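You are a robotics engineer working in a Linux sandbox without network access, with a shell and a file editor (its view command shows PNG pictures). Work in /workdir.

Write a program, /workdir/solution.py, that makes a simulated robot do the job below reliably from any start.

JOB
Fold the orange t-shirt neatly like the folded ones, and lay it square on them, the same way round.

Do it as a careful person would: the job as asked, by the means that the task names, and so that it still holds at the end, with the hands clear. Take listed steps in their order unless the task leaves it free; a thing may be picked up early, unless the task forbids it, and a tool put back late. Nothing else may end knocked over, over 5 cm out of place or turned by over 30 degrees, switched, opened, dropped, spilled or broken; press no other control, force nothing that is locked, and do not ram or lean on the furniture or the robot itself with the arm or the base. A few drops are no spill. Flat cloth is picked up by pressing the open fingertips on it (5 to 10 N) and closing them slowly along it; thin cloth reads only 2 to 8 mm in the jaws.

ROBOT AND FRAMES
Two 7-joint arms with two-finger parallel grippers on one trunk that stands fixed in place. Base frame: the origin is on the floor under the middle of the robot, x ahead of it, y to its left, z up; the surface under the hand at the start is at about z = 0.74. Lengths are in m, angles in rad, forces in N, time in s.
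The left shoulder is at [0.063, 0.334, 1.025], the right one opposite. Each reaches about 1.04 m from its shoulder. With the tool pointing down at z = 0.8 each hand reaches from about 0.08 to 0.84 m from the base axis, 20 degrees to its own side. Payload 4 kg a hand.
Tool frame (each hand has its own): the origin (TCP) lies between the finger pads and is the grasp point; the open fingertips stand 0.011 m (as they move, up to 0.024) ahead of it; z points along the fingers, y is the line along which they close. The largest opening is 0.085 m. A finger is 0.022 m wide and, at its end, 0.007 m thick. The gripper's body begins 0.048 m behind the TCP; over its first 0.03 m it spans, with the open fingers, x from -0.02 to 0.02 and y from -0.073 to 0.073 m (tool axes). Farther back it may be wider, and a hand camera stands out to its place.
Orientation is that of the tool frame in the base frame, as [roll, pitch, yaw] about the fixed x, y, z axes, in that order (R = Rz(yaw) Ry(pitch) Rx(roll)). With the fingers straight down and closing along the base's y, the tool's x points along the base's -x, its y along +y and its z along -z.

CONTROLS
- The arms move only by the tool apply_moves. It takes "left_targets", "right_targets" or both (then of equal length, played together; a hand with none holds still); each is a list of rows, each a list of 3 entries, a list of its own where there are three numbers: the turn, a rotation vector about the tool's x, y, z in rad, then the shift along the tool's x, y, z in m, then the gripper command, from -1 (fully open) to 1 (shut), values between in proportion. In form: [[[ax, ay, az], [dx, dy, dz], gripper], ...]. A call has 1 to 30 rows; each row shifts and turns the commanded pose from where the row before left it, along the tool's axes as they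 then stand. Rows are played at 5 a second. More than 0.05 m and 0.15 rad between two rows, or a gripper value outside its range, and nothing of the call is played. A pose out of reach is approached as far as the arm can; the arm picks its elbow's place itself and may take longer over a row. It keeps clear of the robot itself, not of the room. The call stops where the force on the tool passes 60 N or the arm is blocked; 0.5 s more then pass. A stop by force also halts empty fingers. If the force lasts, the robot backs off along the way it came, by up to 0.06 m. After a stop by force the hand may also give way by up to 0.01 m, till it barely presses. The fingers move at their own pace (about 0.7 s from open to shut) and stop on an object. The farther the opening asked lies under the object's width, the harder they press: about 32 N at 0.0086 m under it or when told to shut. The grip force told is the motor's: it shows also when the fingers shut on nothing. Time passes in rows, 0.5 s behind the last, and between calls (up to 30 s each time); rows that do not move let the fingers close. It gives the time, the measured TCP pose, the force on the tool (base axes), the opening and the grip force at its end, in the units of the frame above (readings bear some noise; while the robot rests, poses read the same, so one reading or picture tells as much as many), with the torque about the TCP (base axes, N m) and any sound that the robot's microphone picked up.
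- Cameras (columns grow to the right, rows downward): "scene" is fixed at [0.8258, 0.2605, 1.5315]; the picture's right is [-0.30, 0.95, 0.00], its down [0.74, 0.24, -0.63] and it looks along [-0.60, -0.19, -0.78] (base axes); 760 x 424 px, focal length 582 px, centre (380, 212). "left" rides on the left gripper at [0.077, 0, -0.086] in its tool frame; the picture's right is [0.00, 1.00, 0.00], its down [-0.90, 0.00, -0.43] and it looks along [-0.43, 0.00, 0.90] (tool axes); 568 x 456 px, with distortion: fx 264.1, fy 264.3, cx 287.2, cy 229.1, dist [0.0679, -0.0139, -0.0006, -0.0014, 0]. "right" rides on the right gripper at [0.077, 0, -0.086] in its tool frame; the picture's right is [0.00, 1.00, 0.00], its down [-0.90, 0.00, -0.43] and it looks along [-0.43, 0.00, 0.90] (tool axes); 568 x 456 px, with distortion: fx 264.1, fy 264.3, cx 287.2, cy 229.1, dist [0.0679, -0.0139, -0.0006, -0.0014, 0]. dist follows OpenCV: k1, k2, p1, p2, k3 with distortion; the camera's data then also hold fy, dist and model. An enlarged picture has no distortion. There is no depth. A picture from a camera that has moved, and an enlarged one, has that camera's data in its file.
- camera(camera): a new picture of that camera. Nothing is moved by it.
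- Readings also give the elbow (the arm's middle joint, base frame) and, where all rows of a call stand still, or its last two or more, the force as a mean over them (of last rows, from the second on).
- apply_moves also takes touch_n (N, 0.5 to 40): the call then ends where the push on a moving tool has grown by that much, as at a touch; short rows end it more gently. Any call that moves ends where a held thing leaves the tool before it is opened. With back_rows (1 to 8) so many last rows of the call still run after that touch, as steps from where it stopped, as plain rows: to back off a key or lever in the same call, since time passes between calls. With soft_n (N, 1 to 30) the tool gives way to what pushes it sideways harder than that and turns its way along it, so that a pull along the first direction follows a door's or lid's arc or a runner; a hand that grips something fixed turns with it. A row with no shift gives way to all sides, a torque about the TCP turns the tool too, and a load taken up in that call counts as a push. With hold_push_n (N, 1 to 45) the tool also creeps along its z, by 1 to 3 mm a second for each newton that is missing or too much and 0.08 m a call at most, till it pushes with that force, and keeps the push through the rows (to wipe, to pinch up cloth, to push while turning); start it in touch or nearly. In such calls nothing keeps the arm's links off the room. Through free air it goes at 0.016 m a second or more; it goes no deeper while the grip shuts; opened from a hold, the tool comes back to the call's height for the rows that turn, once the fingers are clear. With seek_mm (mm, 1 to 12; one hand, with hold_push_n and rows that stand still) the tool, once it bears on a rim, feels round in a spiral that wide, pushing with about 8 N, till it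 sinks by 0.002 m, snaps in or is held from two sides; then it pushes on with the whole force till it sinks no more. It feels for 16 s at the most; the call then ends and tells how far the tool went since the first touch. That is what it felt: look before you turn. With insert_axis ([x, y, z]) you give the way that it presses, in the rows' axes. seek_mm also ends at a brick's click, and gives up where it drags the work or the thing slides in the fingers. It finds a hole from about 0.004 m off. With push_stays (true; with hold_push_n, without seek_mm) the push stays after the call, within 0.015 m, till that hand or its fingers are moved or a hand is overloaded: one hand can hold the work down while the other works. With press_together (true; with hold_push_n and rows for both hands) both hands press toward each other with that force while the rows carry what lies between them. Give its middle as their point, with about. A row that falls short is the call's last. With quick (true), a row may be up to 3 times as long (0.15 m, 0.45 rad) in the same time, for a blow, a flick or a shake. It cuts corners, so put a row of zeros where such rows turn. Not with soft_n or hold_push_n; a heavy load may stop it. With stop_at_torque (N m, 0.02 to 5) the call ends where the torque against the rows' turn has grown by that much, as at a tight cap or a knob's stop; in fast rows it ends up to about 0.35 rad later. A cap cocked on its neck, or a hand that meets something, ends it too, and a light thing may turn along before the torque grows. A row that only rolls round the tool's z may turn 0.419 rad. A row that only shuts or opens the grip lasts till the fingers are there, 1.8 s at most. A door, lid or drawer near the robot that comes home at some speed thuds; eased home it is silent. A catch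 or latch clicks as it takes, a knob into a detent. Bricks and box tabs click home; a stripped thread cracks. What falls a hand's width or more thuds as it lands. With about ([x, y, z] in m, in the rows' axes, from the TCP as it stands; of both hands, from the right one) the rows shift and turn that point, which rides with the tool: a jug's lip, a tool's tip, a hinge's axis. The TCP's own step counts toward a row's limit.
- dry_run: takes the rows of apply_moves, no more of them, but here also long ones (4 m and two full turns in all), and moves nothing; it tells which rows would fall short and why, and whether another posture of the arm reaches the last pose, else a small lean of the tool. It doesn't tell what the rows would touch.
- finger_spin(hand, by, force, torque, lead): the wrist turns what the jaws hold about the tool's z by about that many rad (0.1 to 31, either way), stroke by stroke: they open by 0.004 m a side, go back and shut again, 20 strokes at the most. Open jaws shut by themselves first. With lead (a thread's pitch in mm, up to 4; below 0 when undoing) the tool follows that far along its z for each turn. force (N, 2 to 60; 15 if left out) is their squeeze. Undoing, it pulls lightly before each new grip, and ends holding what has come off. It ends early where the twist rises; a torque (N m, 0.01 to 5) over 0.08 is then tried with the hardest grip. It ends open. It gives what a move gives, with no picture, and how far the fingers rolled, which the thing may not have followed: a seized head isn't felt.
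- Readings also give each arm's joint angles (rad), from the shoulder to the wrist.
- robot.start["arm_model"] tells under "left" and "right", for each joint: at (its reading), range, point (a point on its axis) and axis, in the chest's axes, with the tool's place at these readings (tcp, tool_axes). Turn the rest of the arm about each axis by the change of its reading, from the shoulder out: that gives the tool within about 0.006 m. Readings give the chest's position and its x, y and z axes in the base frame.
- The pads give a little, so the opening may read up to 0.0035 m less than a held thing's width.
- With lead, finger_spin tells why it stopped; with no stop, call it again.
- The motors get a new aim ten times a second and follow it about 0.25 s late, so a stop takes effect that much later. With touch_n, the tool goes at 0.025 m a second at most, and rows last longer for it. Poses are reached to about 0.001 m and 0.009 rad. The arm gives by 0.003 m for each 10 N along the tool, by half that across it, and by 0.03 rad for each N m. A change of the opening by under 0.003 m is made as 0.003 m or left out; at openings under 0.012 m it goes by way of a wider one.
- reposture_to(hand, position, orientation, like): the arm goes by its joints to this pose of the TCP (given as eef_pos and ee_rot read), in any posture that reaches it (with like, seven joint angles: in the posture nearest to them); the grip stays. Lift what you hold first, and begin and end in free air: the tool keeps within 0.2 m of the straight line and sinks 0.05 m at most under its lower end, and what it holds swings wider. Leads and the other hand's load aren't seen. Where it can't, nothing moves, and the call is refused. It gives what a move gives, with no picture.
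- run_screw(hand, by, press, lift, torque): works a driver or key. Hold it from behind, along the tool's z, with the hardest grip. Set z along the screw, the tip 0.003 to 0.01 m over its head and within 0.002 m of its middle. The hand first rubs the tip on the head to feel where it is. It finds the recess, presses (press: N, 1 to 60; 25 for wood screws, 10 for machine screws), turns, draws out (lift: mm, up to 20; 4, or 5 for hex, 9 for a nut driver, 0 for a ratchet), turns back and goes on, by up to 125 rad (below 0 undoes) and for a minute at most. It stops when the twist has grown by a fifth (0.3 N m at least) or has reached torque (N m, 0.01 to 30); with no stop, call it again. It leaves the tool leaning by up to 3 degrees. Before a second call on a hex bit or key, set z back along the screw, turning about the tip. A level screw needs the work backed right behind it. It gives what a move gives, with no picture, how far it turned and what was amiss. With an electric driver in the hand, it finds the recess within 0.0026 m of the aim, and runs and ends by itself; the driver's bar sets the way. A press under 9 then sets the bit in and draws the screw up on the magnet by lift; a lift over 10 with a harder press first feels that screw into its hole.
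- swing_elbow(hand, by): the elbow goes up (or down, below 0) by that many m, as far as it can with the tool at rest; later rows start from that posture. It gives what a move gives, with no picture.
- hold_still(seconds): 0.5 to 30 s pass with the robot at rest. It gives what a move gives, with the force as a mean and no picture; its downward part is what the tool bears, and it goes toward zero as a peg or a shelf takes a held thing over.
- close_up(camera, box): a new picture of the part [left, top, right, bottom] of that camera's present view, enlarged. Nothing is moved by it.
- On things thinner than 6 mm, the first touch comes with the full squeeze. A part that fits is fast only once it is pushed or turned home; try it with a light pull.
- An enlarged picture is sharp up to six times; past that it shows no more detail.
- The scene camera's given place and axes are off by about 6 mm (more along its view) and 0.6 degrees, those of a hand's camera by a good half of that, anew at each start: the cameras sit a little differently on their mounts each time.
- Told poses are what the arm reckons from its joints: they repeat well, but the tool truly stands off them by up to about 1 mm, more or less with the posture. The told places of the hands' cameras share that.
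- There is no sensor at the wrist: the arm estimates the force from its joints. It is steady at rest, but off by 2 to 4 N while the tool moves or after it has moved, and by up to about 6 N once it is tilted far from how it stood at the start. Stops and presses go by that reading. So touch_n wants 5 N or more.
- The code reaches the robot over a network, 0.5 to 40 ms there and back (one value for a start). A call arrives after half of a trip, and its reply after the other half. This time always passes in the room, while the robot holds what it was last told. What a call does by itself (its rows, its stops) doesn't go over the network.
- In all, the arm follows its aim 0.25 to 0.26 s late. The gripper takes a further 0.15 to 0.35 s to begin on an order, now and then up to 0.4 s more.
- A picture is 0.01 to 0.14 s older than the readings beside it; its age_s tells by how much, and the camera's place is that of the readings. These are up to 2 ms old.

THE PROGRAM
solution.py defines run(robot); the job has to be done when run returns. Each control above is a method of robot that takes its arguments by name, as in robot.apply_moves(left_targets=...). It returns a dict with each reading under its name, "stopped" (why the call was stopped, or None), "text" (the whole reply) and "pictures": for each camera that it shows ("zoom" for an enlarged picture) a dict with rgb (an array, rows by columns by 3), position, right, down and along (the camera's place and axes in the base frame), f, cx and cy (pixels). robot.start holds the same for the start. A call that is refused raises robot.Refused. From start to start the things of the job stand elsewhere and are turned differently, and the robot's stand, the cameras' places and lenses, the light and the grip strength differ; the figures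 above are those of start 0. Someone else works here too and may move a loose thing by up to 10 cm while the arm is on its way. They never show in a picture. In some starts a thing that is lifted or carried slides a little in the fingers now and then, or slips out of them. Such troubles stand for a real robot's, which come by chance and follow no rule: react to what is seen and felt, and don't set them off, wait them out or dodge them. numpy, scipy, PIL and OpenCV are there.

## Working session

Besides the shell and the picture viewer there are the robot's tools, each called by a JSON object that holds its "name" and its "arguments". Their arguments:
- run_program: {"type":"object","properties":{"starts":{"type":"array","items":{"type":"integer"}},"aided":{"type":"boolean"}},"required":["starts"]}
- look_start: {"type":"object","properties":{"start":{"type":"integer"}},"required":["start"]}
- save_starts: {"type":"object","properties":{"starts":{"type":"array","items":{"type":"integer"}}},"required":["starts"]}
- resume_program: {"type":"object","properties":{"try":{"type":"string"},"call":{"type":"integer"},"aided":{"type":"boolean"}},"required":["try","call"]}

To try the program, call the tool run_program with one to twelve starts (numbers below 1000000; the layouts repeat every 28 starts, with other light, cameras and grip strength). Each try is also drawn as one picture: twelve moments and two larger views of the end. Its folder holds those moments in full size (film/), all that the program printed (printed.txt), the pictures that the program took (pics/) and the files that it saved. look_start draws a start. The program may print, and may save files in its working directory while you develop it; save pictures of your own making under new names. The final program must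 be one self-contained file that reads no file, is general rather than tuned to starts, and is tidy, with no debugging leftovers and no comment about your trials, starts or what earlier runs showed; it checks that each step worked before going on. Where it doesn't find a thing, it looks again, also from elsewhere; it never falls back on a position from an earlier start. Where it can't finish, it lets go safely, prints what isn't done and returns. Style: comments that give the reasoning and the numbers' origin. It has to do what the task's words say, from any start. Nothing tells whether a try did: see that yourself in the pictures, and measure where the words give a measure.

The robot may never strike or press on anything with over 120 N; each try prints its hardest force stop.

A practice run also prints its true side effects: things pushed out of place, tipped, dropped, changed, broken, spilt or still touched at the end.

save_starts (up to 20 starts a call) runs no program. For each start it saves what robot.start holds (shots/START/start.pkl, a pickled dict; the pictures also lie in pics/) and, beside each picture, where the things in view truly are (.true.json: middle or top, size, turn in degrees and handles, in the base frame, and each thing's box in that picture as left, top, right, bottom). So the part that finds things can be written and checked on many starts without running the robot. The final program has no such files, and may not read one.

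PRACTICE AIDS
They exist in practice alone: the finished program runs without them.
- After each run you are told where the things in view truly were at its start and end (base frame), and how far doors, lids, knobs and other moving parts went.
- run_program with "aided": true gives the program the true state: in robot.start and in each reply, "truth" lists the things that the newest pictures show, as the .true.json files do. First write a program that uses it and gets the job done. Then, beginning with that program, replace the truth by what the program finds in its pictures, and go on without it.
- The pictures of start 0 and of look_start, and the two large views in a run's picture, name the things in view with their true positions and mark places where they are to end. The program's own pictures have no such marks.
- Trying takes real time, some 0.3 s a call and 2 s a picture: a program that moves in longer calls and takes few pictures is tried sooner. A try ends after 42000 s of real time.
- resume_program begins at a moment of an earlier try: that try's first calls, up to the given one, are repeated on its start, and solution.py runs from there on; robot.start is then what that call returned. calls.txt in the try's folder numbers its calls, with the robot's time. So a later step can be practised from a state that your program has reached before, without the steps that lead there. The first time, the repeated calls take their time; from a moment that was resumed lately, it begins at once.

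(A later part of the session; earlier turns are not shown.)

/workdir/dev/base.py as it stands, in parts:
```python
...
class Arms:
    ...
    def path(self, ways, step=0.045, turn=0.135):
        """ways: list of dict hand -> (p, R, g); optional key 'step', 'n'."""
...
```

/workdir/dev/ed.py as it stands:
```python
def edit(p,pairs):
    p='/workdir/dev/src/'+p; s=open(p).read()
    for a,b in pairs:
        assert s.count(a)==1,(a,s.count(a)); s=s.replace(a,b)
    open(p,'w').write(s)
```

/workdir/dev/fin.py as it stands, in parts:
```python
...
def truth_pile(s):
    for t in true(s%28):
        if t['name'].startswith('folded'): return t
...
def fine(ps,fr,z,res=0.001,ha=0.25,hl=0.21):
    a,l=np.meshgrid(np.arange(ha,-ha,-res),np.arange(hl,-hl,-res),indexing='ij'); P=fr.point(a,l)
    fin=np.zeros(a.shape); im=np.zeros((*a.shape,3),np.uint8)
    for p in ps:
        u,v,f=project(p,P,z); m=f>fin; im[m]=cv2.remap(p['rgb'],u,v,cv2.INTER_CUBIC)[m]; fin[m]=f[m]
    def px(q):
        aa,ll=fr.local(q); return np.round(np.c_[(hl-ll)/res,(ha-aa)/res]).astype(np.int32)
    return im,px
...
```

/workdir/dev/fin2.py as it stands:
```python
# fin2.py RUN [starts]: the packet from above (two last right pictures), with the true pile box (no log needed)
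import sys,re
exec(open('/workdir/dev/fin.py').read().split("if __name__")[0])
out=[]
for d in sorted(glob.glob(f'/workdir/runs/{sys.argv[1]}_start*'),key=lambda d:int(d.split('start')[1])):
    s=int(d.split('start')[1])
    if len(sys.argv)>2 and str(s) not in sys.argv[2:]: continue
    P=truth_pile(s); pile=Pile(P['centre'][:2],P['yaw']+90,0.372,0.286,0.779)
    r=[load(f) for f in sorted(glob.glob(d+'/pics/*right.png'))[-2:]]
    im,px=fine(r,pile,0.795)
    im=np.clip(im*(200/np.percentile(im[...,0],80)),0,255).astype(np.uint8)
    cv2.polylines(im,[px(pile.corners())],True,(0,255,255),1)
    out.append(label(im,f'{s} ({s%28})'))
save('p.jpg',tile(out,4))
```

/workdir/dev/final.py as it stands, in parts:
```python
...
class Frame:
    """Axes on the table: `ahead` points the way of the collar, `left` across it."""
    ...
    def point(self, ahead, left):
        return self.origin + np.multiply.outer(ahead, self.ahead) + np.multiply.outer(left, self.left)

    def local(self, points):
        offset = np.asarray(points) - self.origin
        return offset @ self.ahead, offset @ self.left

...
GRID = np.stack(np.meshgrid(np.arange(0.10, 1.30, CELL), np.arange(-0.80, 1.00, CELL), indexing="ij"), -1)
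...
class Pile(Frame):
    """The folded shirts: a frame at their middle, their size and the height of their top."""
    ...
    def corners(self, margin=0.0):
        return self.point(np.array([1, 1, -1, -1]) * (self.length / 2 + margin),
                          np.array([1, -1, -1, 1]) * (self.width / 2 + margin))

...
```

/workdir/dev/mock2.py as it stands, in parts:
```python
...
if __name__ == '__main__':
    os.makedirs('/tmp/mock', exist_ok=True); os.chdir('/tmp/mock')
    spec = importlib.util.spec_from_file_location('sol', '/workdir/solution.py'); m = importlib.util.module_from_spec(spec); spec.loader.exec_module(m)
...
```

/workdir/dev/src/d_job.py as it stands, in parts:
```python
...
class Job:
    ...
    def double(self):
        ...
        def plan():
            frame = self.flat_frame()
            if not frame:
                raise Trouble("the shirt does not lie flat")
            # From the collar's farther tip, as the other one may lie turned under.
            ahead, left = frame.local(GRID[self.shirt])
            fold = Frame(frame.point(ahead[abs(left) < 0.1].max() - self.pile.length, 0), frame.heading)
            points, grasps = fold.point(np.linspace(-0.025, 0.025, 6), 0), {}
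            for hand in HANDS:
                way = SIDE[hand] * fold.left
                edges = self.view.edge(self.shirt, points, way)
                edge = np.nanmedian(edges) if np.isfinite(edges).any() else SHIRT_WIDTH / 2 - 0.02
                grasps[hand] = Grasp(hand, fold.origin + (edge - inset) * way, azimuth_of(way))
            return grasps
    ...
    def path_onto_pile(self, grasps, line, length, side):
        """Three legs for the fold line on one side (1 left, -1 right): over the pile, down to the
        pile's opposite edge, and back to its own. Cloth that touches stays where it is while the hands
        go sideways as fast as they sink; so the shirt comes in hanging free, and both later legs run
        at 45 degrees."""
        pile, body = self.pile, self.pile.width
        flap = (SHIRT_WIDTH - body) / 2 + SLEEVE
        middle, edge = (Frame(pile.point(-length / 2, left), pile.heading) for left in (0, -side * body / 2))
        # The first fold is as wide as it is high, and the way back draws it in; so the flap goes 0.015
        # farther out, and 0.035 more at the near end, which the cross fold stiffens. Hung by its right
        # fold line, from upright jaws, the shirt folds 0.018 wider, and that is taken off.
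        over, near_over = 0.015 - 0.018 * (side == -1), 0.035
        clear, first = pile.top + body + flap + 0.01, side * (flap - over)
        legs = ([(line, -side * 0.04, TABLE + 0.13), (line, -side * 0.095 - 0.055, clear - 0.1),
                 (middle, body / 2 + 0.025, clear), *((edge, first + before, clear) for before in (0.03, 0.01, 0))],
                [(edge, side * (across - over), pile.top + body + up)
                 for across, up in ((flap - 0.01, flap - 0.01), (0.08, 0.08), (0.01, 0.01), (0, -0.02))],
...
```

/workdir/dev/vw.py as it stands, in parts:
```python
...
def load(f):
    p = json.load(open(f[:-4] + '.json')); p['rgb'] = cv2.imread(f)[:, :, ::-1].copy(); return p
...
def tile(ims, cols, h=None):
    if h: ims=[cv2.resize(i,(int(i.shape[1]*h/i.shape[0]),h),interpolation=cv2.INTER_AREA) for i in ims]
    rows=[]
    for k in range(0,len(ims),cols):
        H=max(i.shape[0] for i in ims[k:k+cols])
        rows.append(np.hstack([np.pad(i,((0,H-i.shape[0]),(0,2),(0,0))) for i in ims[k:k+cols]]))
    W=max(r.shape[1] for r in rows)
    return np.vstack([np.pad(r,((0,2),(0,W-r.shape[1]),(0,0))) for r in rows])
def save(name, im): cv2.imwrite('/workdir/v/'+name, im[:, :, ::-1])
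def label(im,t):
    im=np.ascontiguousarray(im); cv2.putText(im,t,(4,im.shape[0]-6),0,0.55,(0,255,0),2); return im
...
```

{"name": "run_program", "arguments": {"starts": [6049,6050,6051,6052,6054,6056,6057,6060,6064,6065,6069,6070]}}

```text
start 6049: the program ran to its end; ended at 262 s after 138 calls; force stops 0; side effects: none; picture: runs/045_start6049/film.png
truly, at the start (base frame, m): orange t-shirt middle [0.484, 0.097, 0.764], its own corners (two of the hem, then the upper outer ends) [[0.349, 0.215, 0.742], [0.273, 0.135, 0.755], [0.505, -0.099, 0.741], [0.429, 0.195, 0.775]], the middle of its top edge [0.636, 0.069, 0.742], 27% lying open; folded orange t-shirt middle [0.534, -0.328, 0.769], turned -98.0 degrees; folded orange t-shirt middle [0.538, -0.339, 0.749], turned -100.0 degrees
truly, at the end (base frame, m): orange t-shirt middle [0.524, -0.328, 0.792], its own corners (two of the hem, then the upper outer ends) [[0.678, -0.281, 0.783], [0.652, -0.367, 0.792], [0.605, -0.345, 0.78], [0.563, -0.382, 0.8]], the middle of its top edge [0.7, -0.346, 0.781], 28% lying open; folded orange t-shirt middle [0.534, -0.327, 0.769], turned -98.0 degrees
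The shirt lies folded on the pile.

start 6050: the program ran to its end; ended at 241 s after 134 calls; force stops 0; side effects: none; picture: runs/045_start6050/film.png
truly, at the start (base frame, m): orange t-shirt middle [0.569, 0.114, 0.764], its own corners (two of the hem, then the upper outer ends) [[0.41, 0.195, 0.742], [0.355, 0.1, 0.755], [0.636, -0.071, 0.741], [0.492, 0.196, 0.775]], the middle of its top edge [0.723, 0.124, 0.742], 27% lying open; folded orange t-shirt middle [0.58, -0.353, 0.769], turned -73.0 degrees; folded orange t-shirt middle [0.584, -0.359, 0.749], turned -76.0 degrees
truly, at the end (base frame, m): orange t-shirt middle [0.561, -0.363, 0.792], its own corners (two of the hem, then the upper outer ends) [[0.675, -0.241, 0.781], [0.675, -0.328, 0.791], [0.627, -0.363, 0.78], [0.615, -0.386, 0.806]], the middle of its top edge [0.743, -0.319, 0.781], 29% lying open; folded orange t-shirt middle [0.58, -0.353, 0.769], turned -73.0 degrees
The shirt lies folded on the pile.

start 6051: the program ran to its end; ended at 247 s after 134 calls; force stops 0; side effects: none; picture: runs/045_start6051/film.png
truly, at the start (base frame, m): orange t-shirt middle [0.537, 0.101, 0.764], its own corners (two of the hem, then the upper outer ends) [[0.396, 0.212, 0.742], [0.325, 0.129, 0.755], [0.567, -0.093, 0.741], [0.478, 0.197, 0.775]], the middle of its top edge [0.69, 0.081, 0.742], 27% lying open; folded orange t-shirt middle [0.581, -0.318, 0.769], turned -87.0 degrees; folded orange t-shirt middle [0.586, -0.323, 0.749], turned -89.0 degrees
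truly, at the end (base frame, m): orange t-shirt middle [0.566, -0.318, 0.792], its own corners (two of the hem, then the upper outer ends) [[0.703, -0.239, 0.792], [0.695, -0.351, 0.781], [0.624, -0.332, 0.78], [0.621, -0.363, 0.8]], the middle of its top edge [0.742, -0.294, 0.781], 29% lying open; folded orange t-shirt middle [0.581, -0.318, 0.769], turned -87.0 degrees
The shirt lies folded on the pile.

start 6052: the program ran to its end; ended at 256 s after 134 calls; force stops 0; side effects: none; picture: runs/045_start6052/film.png
truly, at the start (base frame, m): orange t-shirt middle [0.478, 0.056, 0.764], its own corners (two of the hem, then the upper outer ends) [[0.327, 0.153, 0.742], [0.264, 0.064, 0.754], [0.526, -0.135, 0.741], [0.41, 0.145, 0.775]], the middle of its top edge [0.632, 0.05, 0.742], 27% lying open; folded orange t-shirt middle [0.488, -0.363, 0.769], turned -76.0 degrees; folded orange t-shirt middle [0.493, -0.366, 0.749], turned -79.0 degrees
truly, at the end (base frame, m): orange t-shirt middle [0.47, -0.368, 0.792], its own corners (two of the hem, then the upper outer ends) [[0.591, -0.265, 0.781], [0.571, -0.327, 0.788], [0.524, -0.361, 0.78], [0.539, -0.4, 0.803]], the middle of its top edge [0.651, -0.328, 0.781], 28% lying open; folded orange t-shirt middle [0.488, -0.363, 0.769], turned -76.0 degrees
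The shirt lies folded on the pile.

start 6054: the program ran to its end; ended at 247 s after 135 calls; force stops 0; side effects: none; picture: runs/045_start6054/film.png
truly, at the start (base frame, m): orange t-shirt middle [0.519, 0.134, 0.764], its own corners (two of the hem, then the upper outer ends) [[0.373, 0.24, 0.742], [0.305, 0.153, 0.755], [0.557, -0.059, 0.741], [0.455, 0.227, 0.775]], the middle of its top edge [0.672, 0.121, 0.742], 27% lying open; folded orange t-shirt middle [0.578, -0.305, 0.769], turned -73.0 degrees
truly, at the end (base frame, m): orange t-shirt middle [0.56, -0.316, 0.792], its own corners (two of the hem, then the upper outer ends) [[0.681, -0.206, 0.781], [0.678, -0.297, 0.781], [0.625, -0.308, 0.78], [0.62, -0.339, 0.802]], the middle of its top edge [0.734, -0.258, 0.781], 29% lying open
The shirt lies folded on the pile.

start 6056: the program ran to its end; ended at 242 s after 135 calls; force stops 0; side effects: none; picture: runs/045_start6056/film.png
truly, at the start (base frame, m): orange t-shirt middle [0.559, 0.165, 0.764], its own corners (two of the hem, then the upper outer ends) [[0.399, 0.246, 0.742], [0.345, 0.15, 0.755], [0.627, -0.02, 0.741], [0.482, 0.247, 0.775]], the middle of its top edge [0.713, 0.175, 0.742], 27% lying open; folded orange t-shirt middle [0.524, -0.279, 0.769], turned -92.0 degrees; folded orange t-shirt middle [0.529, -0.29, 0.749], turned -95.0 degrees
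truly, at the end (base frame, m): orange t-shirt middle [0.511, -0.277, 0.793], its own corners (two of the hem, then the upper outer ends) [[0.658, -0.191, 0.781], [0.639, -0.311, 0.789], [0.573, -0.3, 0.78], [0.555, -0.316, 0.805]], the middle of its top edge [0.694, -0.283, 0.781], 28% lying open; folded orange t-shirt middle [0.524, -0.279, 0.769], turned -92.0 degrees
The shirt lies folded on the pile.

start 6057: the program ran to its end; ended at 253 s after 135 calls; force stops 0; side effects: none; picture: runs/045_start6057/film.png
truly, at the start (base frame, m): orange t-shirt middle [0.509, 0.091, 0.764], its own corners (two of the hem, then the upper outer ends) [[0.37, 0.203, 0.742], [0.297, 0.121, 0.755], [0.538, -0.104, 0.741], [0.451, 0.187, 0.775]], the middle of its top edge [0.662, 0.069, 0.742], 27% lying open; folded orange t-shirt middle [0.489, -0.334, 0.769], turned -78.0 degrees; folded orange t-shirt middle [0.494, -0.335, 0.749], turned -81.0 degrees
truly, at the end (base frame, m): orange t-shirt middle [0.48, -0.343, 0.793], its own corners (two of the hem, then the upper outer ends) [[0.607, -0.255, 0.781], [0.616, -0.345, 0.78], [0.541, -0.346, 0.78], [0.535, -0.375, 0.798]], the middle of its top edge [0.656, -0.298, 0.781], 29% lying open; folded orange t-shirt middle [0.489, -0.334, 0.769], turned -78.0 degrees
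The shirt lies folded on the pile.

start 6060: the program ran to its end; ended at 257 s after 136 calls; force stops 0; side effects: none; picture: runs/045_start6060/film.png
truly, at the start (base frame, m): orange t-shirt middle [0.484, 0.038, 0.764], its own corners (two of the hem, then the upper outer ends) [[0.342, 0.148, 0.742], [0.271, 0.064, 0.755], [0.516, -0.156, 0.741], [0.424, 0.133, 0.775]], the middle of its top edge [0.637, 0.02, 0.742], 27% lying open; folded orange t-shirt middle [0.505, -0.408, 0.769], turned -102.0 degrees; folded orange t-shirt middle [0.506, -0.414, 0.749], turned -105.0 degrees
truly, at the end (base frame, m): orange t-shirt middle [0.486, -0.406, 0.793], its own corners (two of the hem, then the upper outer ends) [[0.659, -0.371, 0.781], [0.603, -0.433, 0.781], [0.555, -0.426, 0.78], [0.547, -0.459, 0.804]], the middle of its top edge [0.652, -0.449, 0.781], 27% lying open; folded orange t-shirt middle [0.505, -0.408, 0.769], turned -102.0 degrees
The shirt lies folded on the pile.

start 6064: the program ran to its end; ended at 267 s after 139 calls; force stops 0; side effects: none; picture: runs/045_start6064/film.png
truly, at the start (base frame, m): orange t-shirt middle [0.521, -0.011, 0.764], its own corners (two of the hem, then the upper outer ends) [[0.364, 0.077, 0.742], [0.306, -0.016, 0.755], [0.581, -0.198, 0.741], [0.447, 0.075, 0.775]], the middle of its top edge [0.675, -0.006, 0.742], 27% lying open; folded orange t-shirt middle [0.531, -0.421, 0.769], turned -84.0 degrees; folded orange t-shirt middle [0.536, -0.423, 0.749], turned -87.0 degrees
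truly, at the end (base frame, m): orange t-shirt middle [0.516, -0.425, 0.794], its own corners (two of the hem, then the upper outer ends) [[0.655, -0.346, 0.781], [0.663, -0.434, 0.781], [0.577, -0.428, 0.78], [0.587, -0.46, 0.802]], the middle of its top edge [0.689, -0.412, 0.781], 27% lying open; folded orange t-shirt middle [0.531, -0.421, 0.769], turned -84.0 degrees
The shirt lies folded on the pile.

start 6065: the program ran to its end; ended at 259 s after 138 calls; force stops 0; side effects: none; picture: runs/045_start6065/film.png
truly, at the start (base frame, m): orange t-shirt middle [0.497, 0.082, 0.764], its own corners (two of the hem, then the upper outer ends) [[0.348, 0.182, 0.742], [0.283, 0.094, 0.755], [0.542, -0.109, 0.741], [0.431, 0.173, 0.775]], the middle of its top edge [0.651, 0.074, 0.742], 27% lying open; folded orange t-shirt middle [0.47, -0.346, 0.769], turned -80.0 degrees; folded orange t-shirt middle [0.474, -0.346, 0.749], turned -82.0 degrees
truly, at the end (base frame, m): orange t-shirt middle [0.452, -0.351, 0.793], its own corners (two of the hem, then the upper outer ends) [[0.587, -0.224, 0.781], [0.575, -0.321, 0.789], [0.515, -0.344, 0.78], [0.499, -0.386, 0.806]], the middle of its top edge [0.627, -0.312, 0.781], 28% lying open; folded orange t-shirt middle [0.47, -0.346, 0.769], turned -80.0 degrees
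The shirt lies folded on the pile.

start 6069: the program ran to its end; ended at 268 s after 142 calls; force stops 0; side effects: none; picture: runs/045_start6069/film.png
truly, at the start (base frame, m): orange t-shirt middle [0.49, -0.027, 0.764], its own corners (two of the hem, then the upper outer ends) [[0.34, 0.071, 0.742], [0.276, -0.019, 0.755], [0.537, -0.218, 0.741], [0.422, 0.063, 0.775]], the middle of its top edge [0.644, -0.033, 0.742], 27% lying open; folded orange t-shirt middle [0.507, -0.449, 0.769], turned -103.0 degrees; folded orange t-shirt middle [0.509, -0.454, 0.749], turned -105.0 degrees
truly, at the end (base frame, m): orange t-shirt middle [0.495, -0.445, 0.793], its own corners (two of the hem, then the upper outer ends) [[0.646, -0.399, 0.786], [0.625, -0.477, 0.786], [0.567, -0.485, 0.78], [0.544, -0.499, 0.809]], the middle of its top edge [0.67, -0.481, 0.781], 28% lying open; folded orange t-shirt middle [0.507, -0.449, 0.769], turned -103.0 degrees
The shirt lies folded on the pile.

start 6070: the program ran to its end; ended at 263 s after 138 calls; force stops 0; side effects: none; picture: runs/045_start6070/film.png
truly, at the start (base frame, m): orange t-shirt middle [0.476, 0.006, 0.764], its own corners (two of the hem, then the upper outer ends) [[0.317, 0.089, 0.742], [0.262, -0.007, 0.755], [0.543, -0.179, 0.741], [0.4, 0.089, 0.775]], the middle of its top edge [0.63, 0.016, 0.742], 27% lying open; folded orange t-shirt middle [0.5, -0.43, 0.769], turned -85.0 degrees; folded orange t-shirt middle [0.505, -0.433, 0.749], turned -87.0 degrees
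truly, at the end (base frame, m): orange t-shirt middle [0.483, -0.43, 0.794], its own corners (two of the hem, then the upper outer ends) [[0.625, -0.321, 0.781], [0.595, -0.391, 0.782], [0.558, -0.417, 0.78], [0.545, -0.472, 0.805]], the middle of its top edge [0.66, -0.42, 0.781], 27% lying open; folded orange t-shirt middle [0.5, -0.43, 0.769], turned -85.0 degrees
The shirt lies folded on the pile.
```

```bash
cd /workdir; cmp solution.py dev/final.py && echo same; python dev/wid.py 045 2>/dev/null | cut -c1-200; python dev/meas.py 045 2>/dev/null; python dev/fin2.py 045
```

```text
same
045 6049 L 1 flat h  0.4 edges 236 235 w 470 sh -37 -29 | doubled h  0.0 edges 246 249 w 494 sh -35 -24 diff  11
045 6050 L 2 flat h  0.3 edges 239 230 w 468 sh -35 -35 | doubled h -1.5 edges 240 251 w 490 sh -43 -28 diff  15
045 6051 L 3 flat h  0.7 edges 235 232 w 466 sh -35 -27 | doubled h  0.4 edges 249 244 w 492 sh -34 -24 diff  10
045 6052 L 4 flat h  0.1 edges 240 237 w 476 sh -36 -32 | doubled h  0.0 edges 246 251 w 496 sh -36 -28 diff   8
045 6054 L 6 flat h -0.3 edges 233 228 w 460 sh -34 -30 | doubled h  0.0 edges 246 241 w 486 sh -37 -29 diff   8
045 6056 L 8 flat h -0.6 edges 243 234 w 476 sh -43 -33 | doubled h  0.0 edges 254 nan w nan sh -39 -31 diff   8
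045 6057 L 9 flat h -0.5 edges 242 232 w 473 sh -36 -34 | doubled h  0.0 edges 250 249 w 498 sh -38 -30 diff   8
045 6060 L12 flat h -0.4 edges 239 234 w 472 sh -37 -30 | doubled h  0.0 edges 247 246 w 492 sh -34 -26 diff   8
045 6064 L16 flat h -2.7 edges 237 231 w 467 sh -39 -31 | doubled h  0.0 edges 251 244 w 494 sh -37 -31 diff   6
045 6065 L17 flat h  0.4 edges 241 234 w 474 sh -38 -29 | doubled h  0.0 edges 249 252 w 500 sh -38 -28 diff  10
045 6069 L21 flat h -1.2 edges 241 238 w 478 sh -36 -30 | doubled h -0.6 edges 251 250 w 500 sh -33 -28 diff   5
045 6070 L22 flat h -2.6 edges 238 234 w 471 sh -34 -32 | doubled h  0.0 edges 242 257 w 498 sh -37 -31 diff   6
6049 pile L 136 R 140 B 177 F 174 | out L    4[   0    6] R   -2[  -4    0] B    0[  -2    2] collar    8    6 | w 4 l 7 max out 25
6050 pile L 137 R 142 B 182 F 179 | out L    9[  -2   14] R    0[  -5    6] B   12[   8   17] collar    3  -10 | w 10 l 13 max out 20
6051 pile L 135 R 141 B 180 F 173 | out L   10[   8   16] R    0[  -4    6] B    4[   1   12] collar    2   14 | w 13 l 6 max out 16
6052 pile L 135 R 140 B 180 F 173 | out L    6[   4    8] R   -3[  -5   -2] B   10[   4   13] collar    5   -2 | w 3 l 12 max out 13
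6054 pile L 133 R 143 B 180 F 174 | out L    5[   0    9] R    2[  -4    8] B   10[   4   15] collar    3    1 | w 8 l 12 max out 18
6056 pile L 136 R 140 B 181 F 174 | out L   12[   6   14] R   -2[  -6    0] B    4[   0   10] collar    8    6 | w 11 l 11 max out 16
6057 pile L 135 R 142 B 180 F 173 | out L    7[   0    9] R   10[  -4   18] B   -2[  -4   11] collar    7    7 | w 19 l 7 max out 18
6060 pile L 136 R 141 B 179 F 175 | out L    4[   1    6] R   -3[  -5   -2] B   11[   8   21] collar   -3   -3 | w 0 l 9 max out 22
6064 pile L 135 R 142 B 177 F 175 | out L    4[  -2    6] R   -2[  -4    0] B    2[  -6   14] collar   -2   -5 | w 2 l -0 max out 16
6065 pile L 133 R 141 B 178 F 173 | out L    8[   2   10] R   -3[  -5   -2] B    6[   2   13] collar   -0    9 | w 4 l 5 max out 15
6069 pile L 137 R 142 B 178 F 177 | out L   10[   7   13] R   -3[  -5   -2] B    8[   3   13] collar    6    7 | w 8 l 12 max out 13
6070 pile L 134 R 141 B 179 F 174 | out L    2[   0    8] R   -2[  -4    0] B    8[   2   18] collar    2   -4 | w 4 l 9 max out 17
```

View /workdir/v/p.jpg

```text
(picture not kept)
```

```bash
cd /workdir; cat > dev/big.py <<'E'
import sys,re
exec(open('/workdir/dev/fin.py').read().split("if __name__")[0])
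out=[]
for s in sys.argv[2:]:
    d=f'/workdir/runs/{sys.argv[1]}_start{s}'
    P=truth_pile(int(s)); pile=Pile(P['centre'][:2],P['yaw']+90,0.372,0.286,0.779)
    for f in sorted(glob.glob(d+'/pics/*right.png'))[-2:]:
        im,px=fine([load(f)],pile,0.795,0.0008,0.23,0.19)
        im=np.clip(im*(200/np.percentile(im[...,0],80)),0,255).astype(np.uint8)
        cv2.polylines(im,[px(pile.corners())],True,(0,255,255),1); out.append(label(im,s))
save('p.jpg',tile(out,4))
E
python dev/big.py 045 6057 6064; cp v/p.jpg v/p2.jpg; python dev/doub2.py 045 4; ls runs/045_start6057/film runs/045_start6064/film; tail -22 runs/045_start6064/calls.txt
```

```text
6049 0.359 h 0.0 sh 0.324 0.335
6050 0.366 h -1.5 sh 0.324 0.339
6051 0.358 h 0.4 sh 0.324 0.334
6052 0.367 h 0.0 sh 0.331 0.339
6054 0.364 h 0.0 sh 0.327 0.335
6056 0.368 h 0.0 sh 0.329 0.337
6057 0.361 h 0.0 sh 0.323 0.331
6060 0.359 h 0.0 sh 0.325 0.333
6064 0.360 h 0.0 sh 0.323 0.329
6065 0.358 h 0.0 sh 0.320 0.330
6069 0.369 h -0.6 sh 0.336 0.341
6070 0.368 h 0.0 sh 0.331 0.337
runs/045_start6057/film:
00_0s.png
01_22s.png
02_37s.png
03_56s.png
04_75s.png
05_96s.png
06_108s.png
07_133s.png
08_159s.png
09_191s.png
10_213s.png
11_253s.png

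runs/045_start6064/film:
00_0s.png
01_25s.png
02_44s.png
03_58s.png
04_77s.png
05_97s.png
06_118s.png
07_142s.png
08_170s.png
09_192s.png
10_236s.png
11_267s.png
118 218.7 s camera
119 221.9 s apply_moves
120 222.0 s camera
121 226.0 s apply_moves
122 230.1 s apply_moves
123 231.8 s apply_moves
124 235.7 s reposture_to
125 237.1 s apply_moves
126 238.7 s apply_moves
127 238.7 s camera
128 238.9 s camera
129 244.0 s apply_moves
130 249.8 s apply_moves
131 252.5 s apply_moves
132 256.2 s apply_moves
133 258.0 s apply_moves
134 259.7 s apply_moves
135 262.9 s apply_moves
136 265.5 s apply_moves
137 265.6 s camera
138 267.1 s apply_moves
139 267.1 s camera
```

View /workdir/v/p2.jpg

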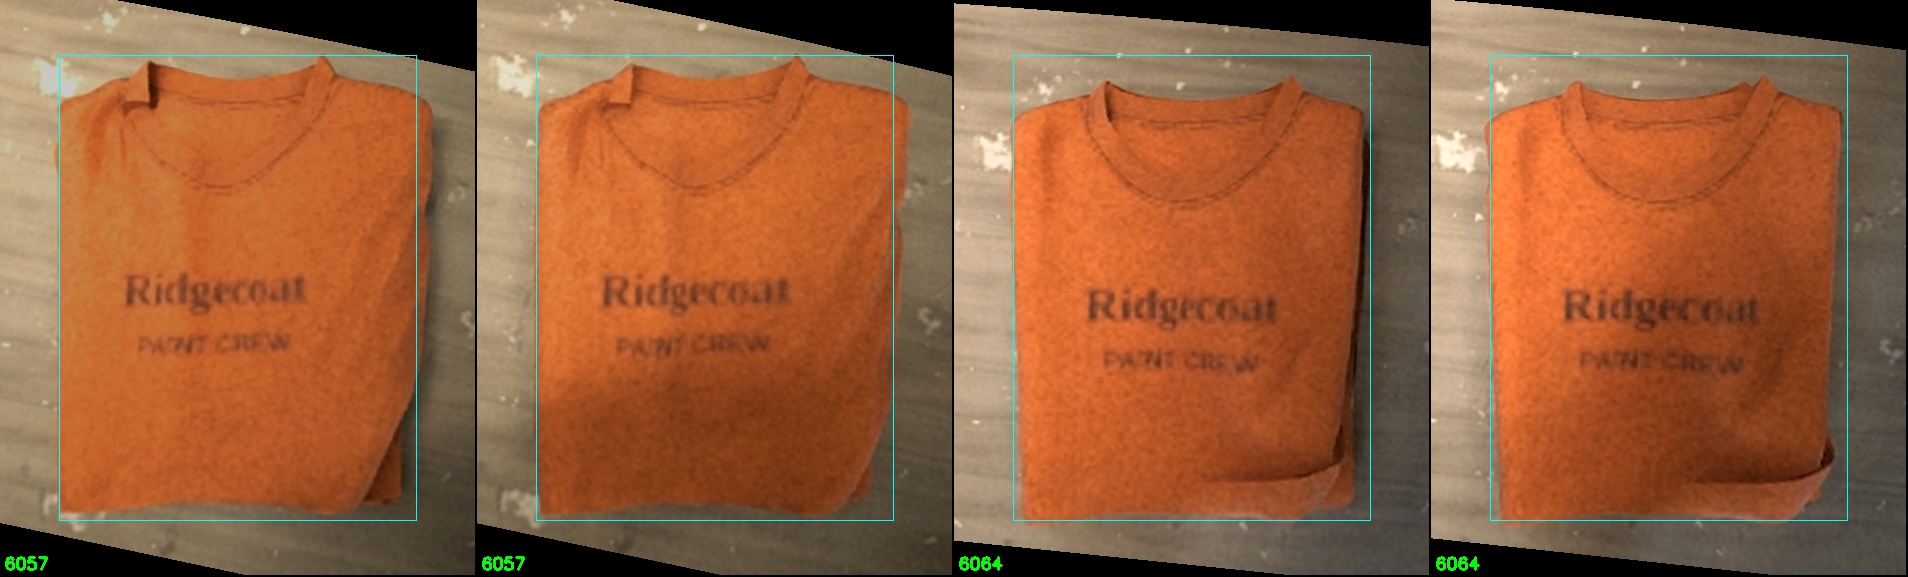

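View /workdir/v/p.jpg

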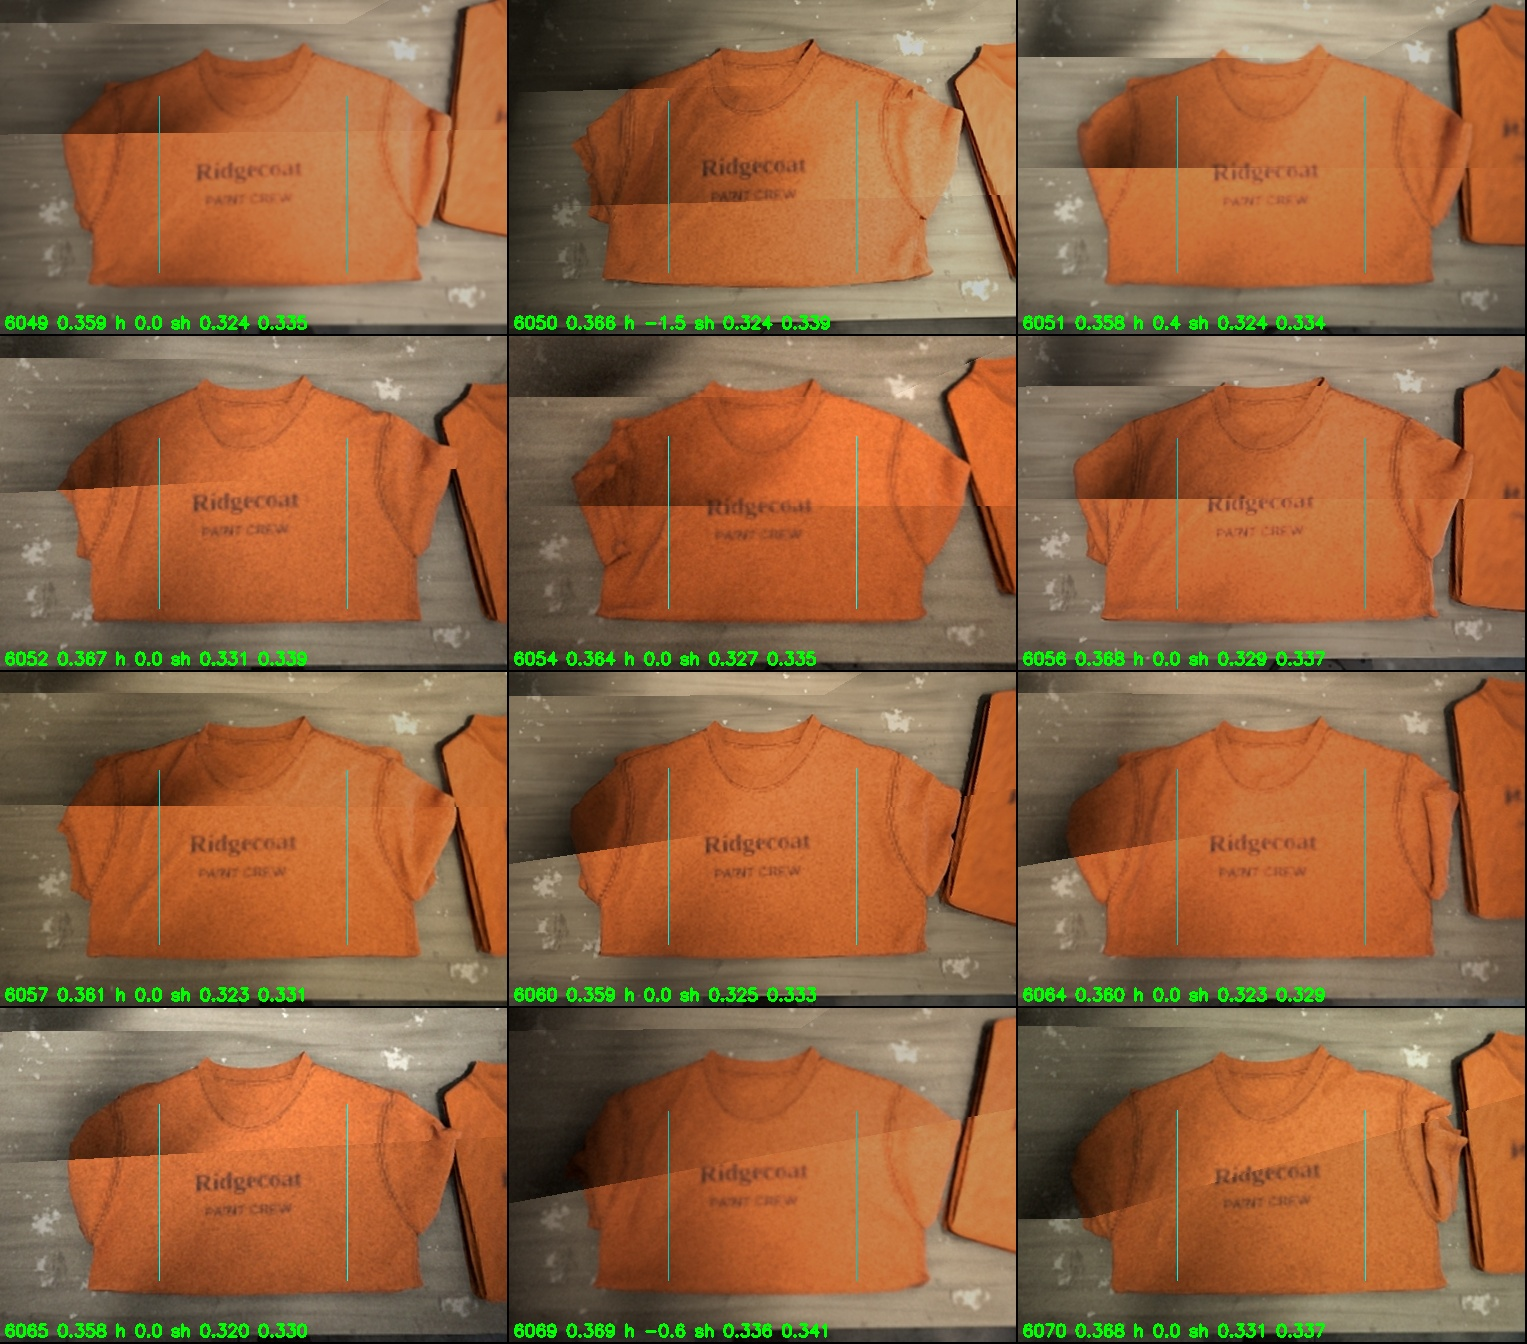

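View /workdir/runs/045_start6064/film.png

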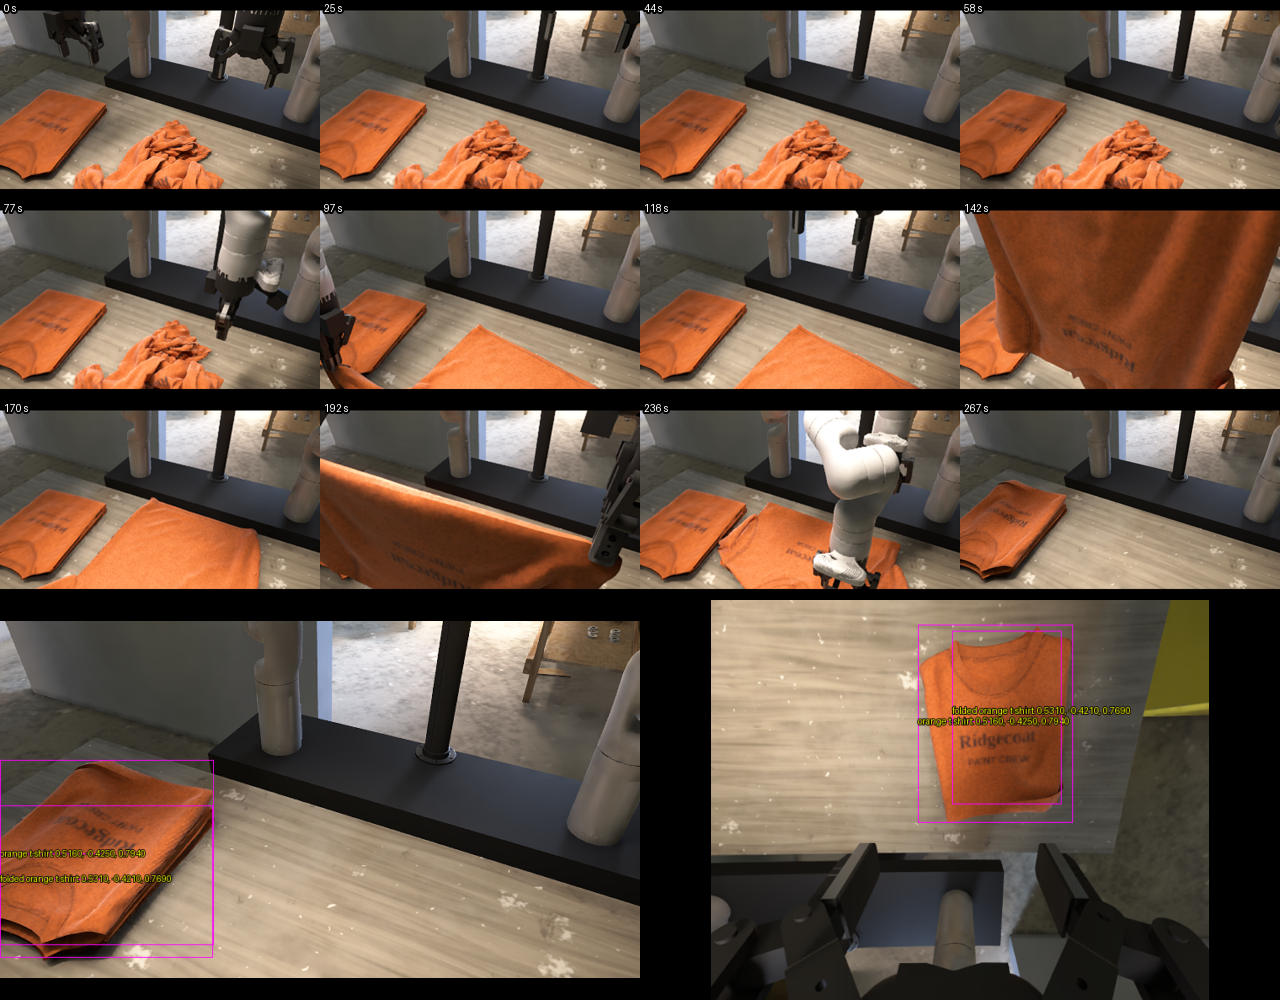

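```bash
cd /workdir; python - <<'E'
import sys; sys.path.insert(0,'dev')
from ed import edit
edit('d_job.py',[
("""            # From the collar's farther tip, as the other one may lie turned under.
            ahead, left = frame.local(GRID[self.shirt])
            fold = Frame(frame.point(ahead[abs(left) < 0.1].max() - self.pile.length, 0), frame.heading)
""","""            # From the collar's farther tip, as the other one may lie turned under; hanging adds 0.004.
            ahead, left = frame.local(GRID[self.shirt])
            fold = Frame(frame.point(ahead[abs(left) < 0.1].max() - self.pile.length + 0.004, 0), frame.heading)
"""),
("""        middle, edge = (Frame(pile.point(-length / 2, left), pile.heading) for left in (0, -side * body / 2))
""","""        # The cross fold bulges where it is folded again, so it goes 0.003 farther in.
        middle, edge = (Frame(pile.point(0.003 - length / 2, left), pile.heading) for left in (0, -side * body / 2))
"""),
])
E
bash dev/build.sh; cd dev; for s in 9 15; do (mkdir -p /tmp/m$s; sed "s#/tmp/mock#/tmp/m$s#g" mock2.py > /tmp/m$s/m.py; python /tmp/m$s/m.py $s 2>&1 | tail -3 | cut -c1-150; grep chosen /tmp/m$s/log.txt) & done; wait; cd ..; cp dev/final.py solution.py; awk 'length>120' solution.py; grep -c LOG solution.py; diff <(cat dev/old/src_045/[a-z]_*.py) solution.py; mkdir -p dev/old/src_046; cp dev/src/*.py dev/old/src_046/
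```

```text
Not done: the shirt lies on the pile, but does not cover it.
start 9 time 214 calls 151 releases 4 gap (np.float64(0.115), 124) cpu 11
   chosen 1 left
Not done: the shirt lies on the pile, but does not cover it.
start 15 time 220 calls 153 releases 4 gap (np.float64(0.103), 83) cpu 11
   chosen -1 right
0
917c917
<             # From the collar's farther tip, as the other one may lie turned under.
---
>             # From the collar's farther tip, as the other one may lie turned under; hanging adds 0.004.
919c919
<             fold = Frame(frame.point(ahead[abs(left) < 0.1].max() - self.pile.length, 0), frame.heading)
---
>             fold = Frame(frame.point(ahead[abs(left) < 0.1].max() - self.pile.length + 0.004, 0), frame.heading)
959c959,960
<         middle, edge = (Frame(pile.point(-length / 2, left), pile.heading) for left in (0, -side * body / 2))
---
>         # The cross fold bulges where it is folded again, so it goes 0.003 farther in.
>         middle, edge = (Frame(pile.point(0.003 - length / 2, left), pile.heading) for left in (0, -side * body / 2))
```

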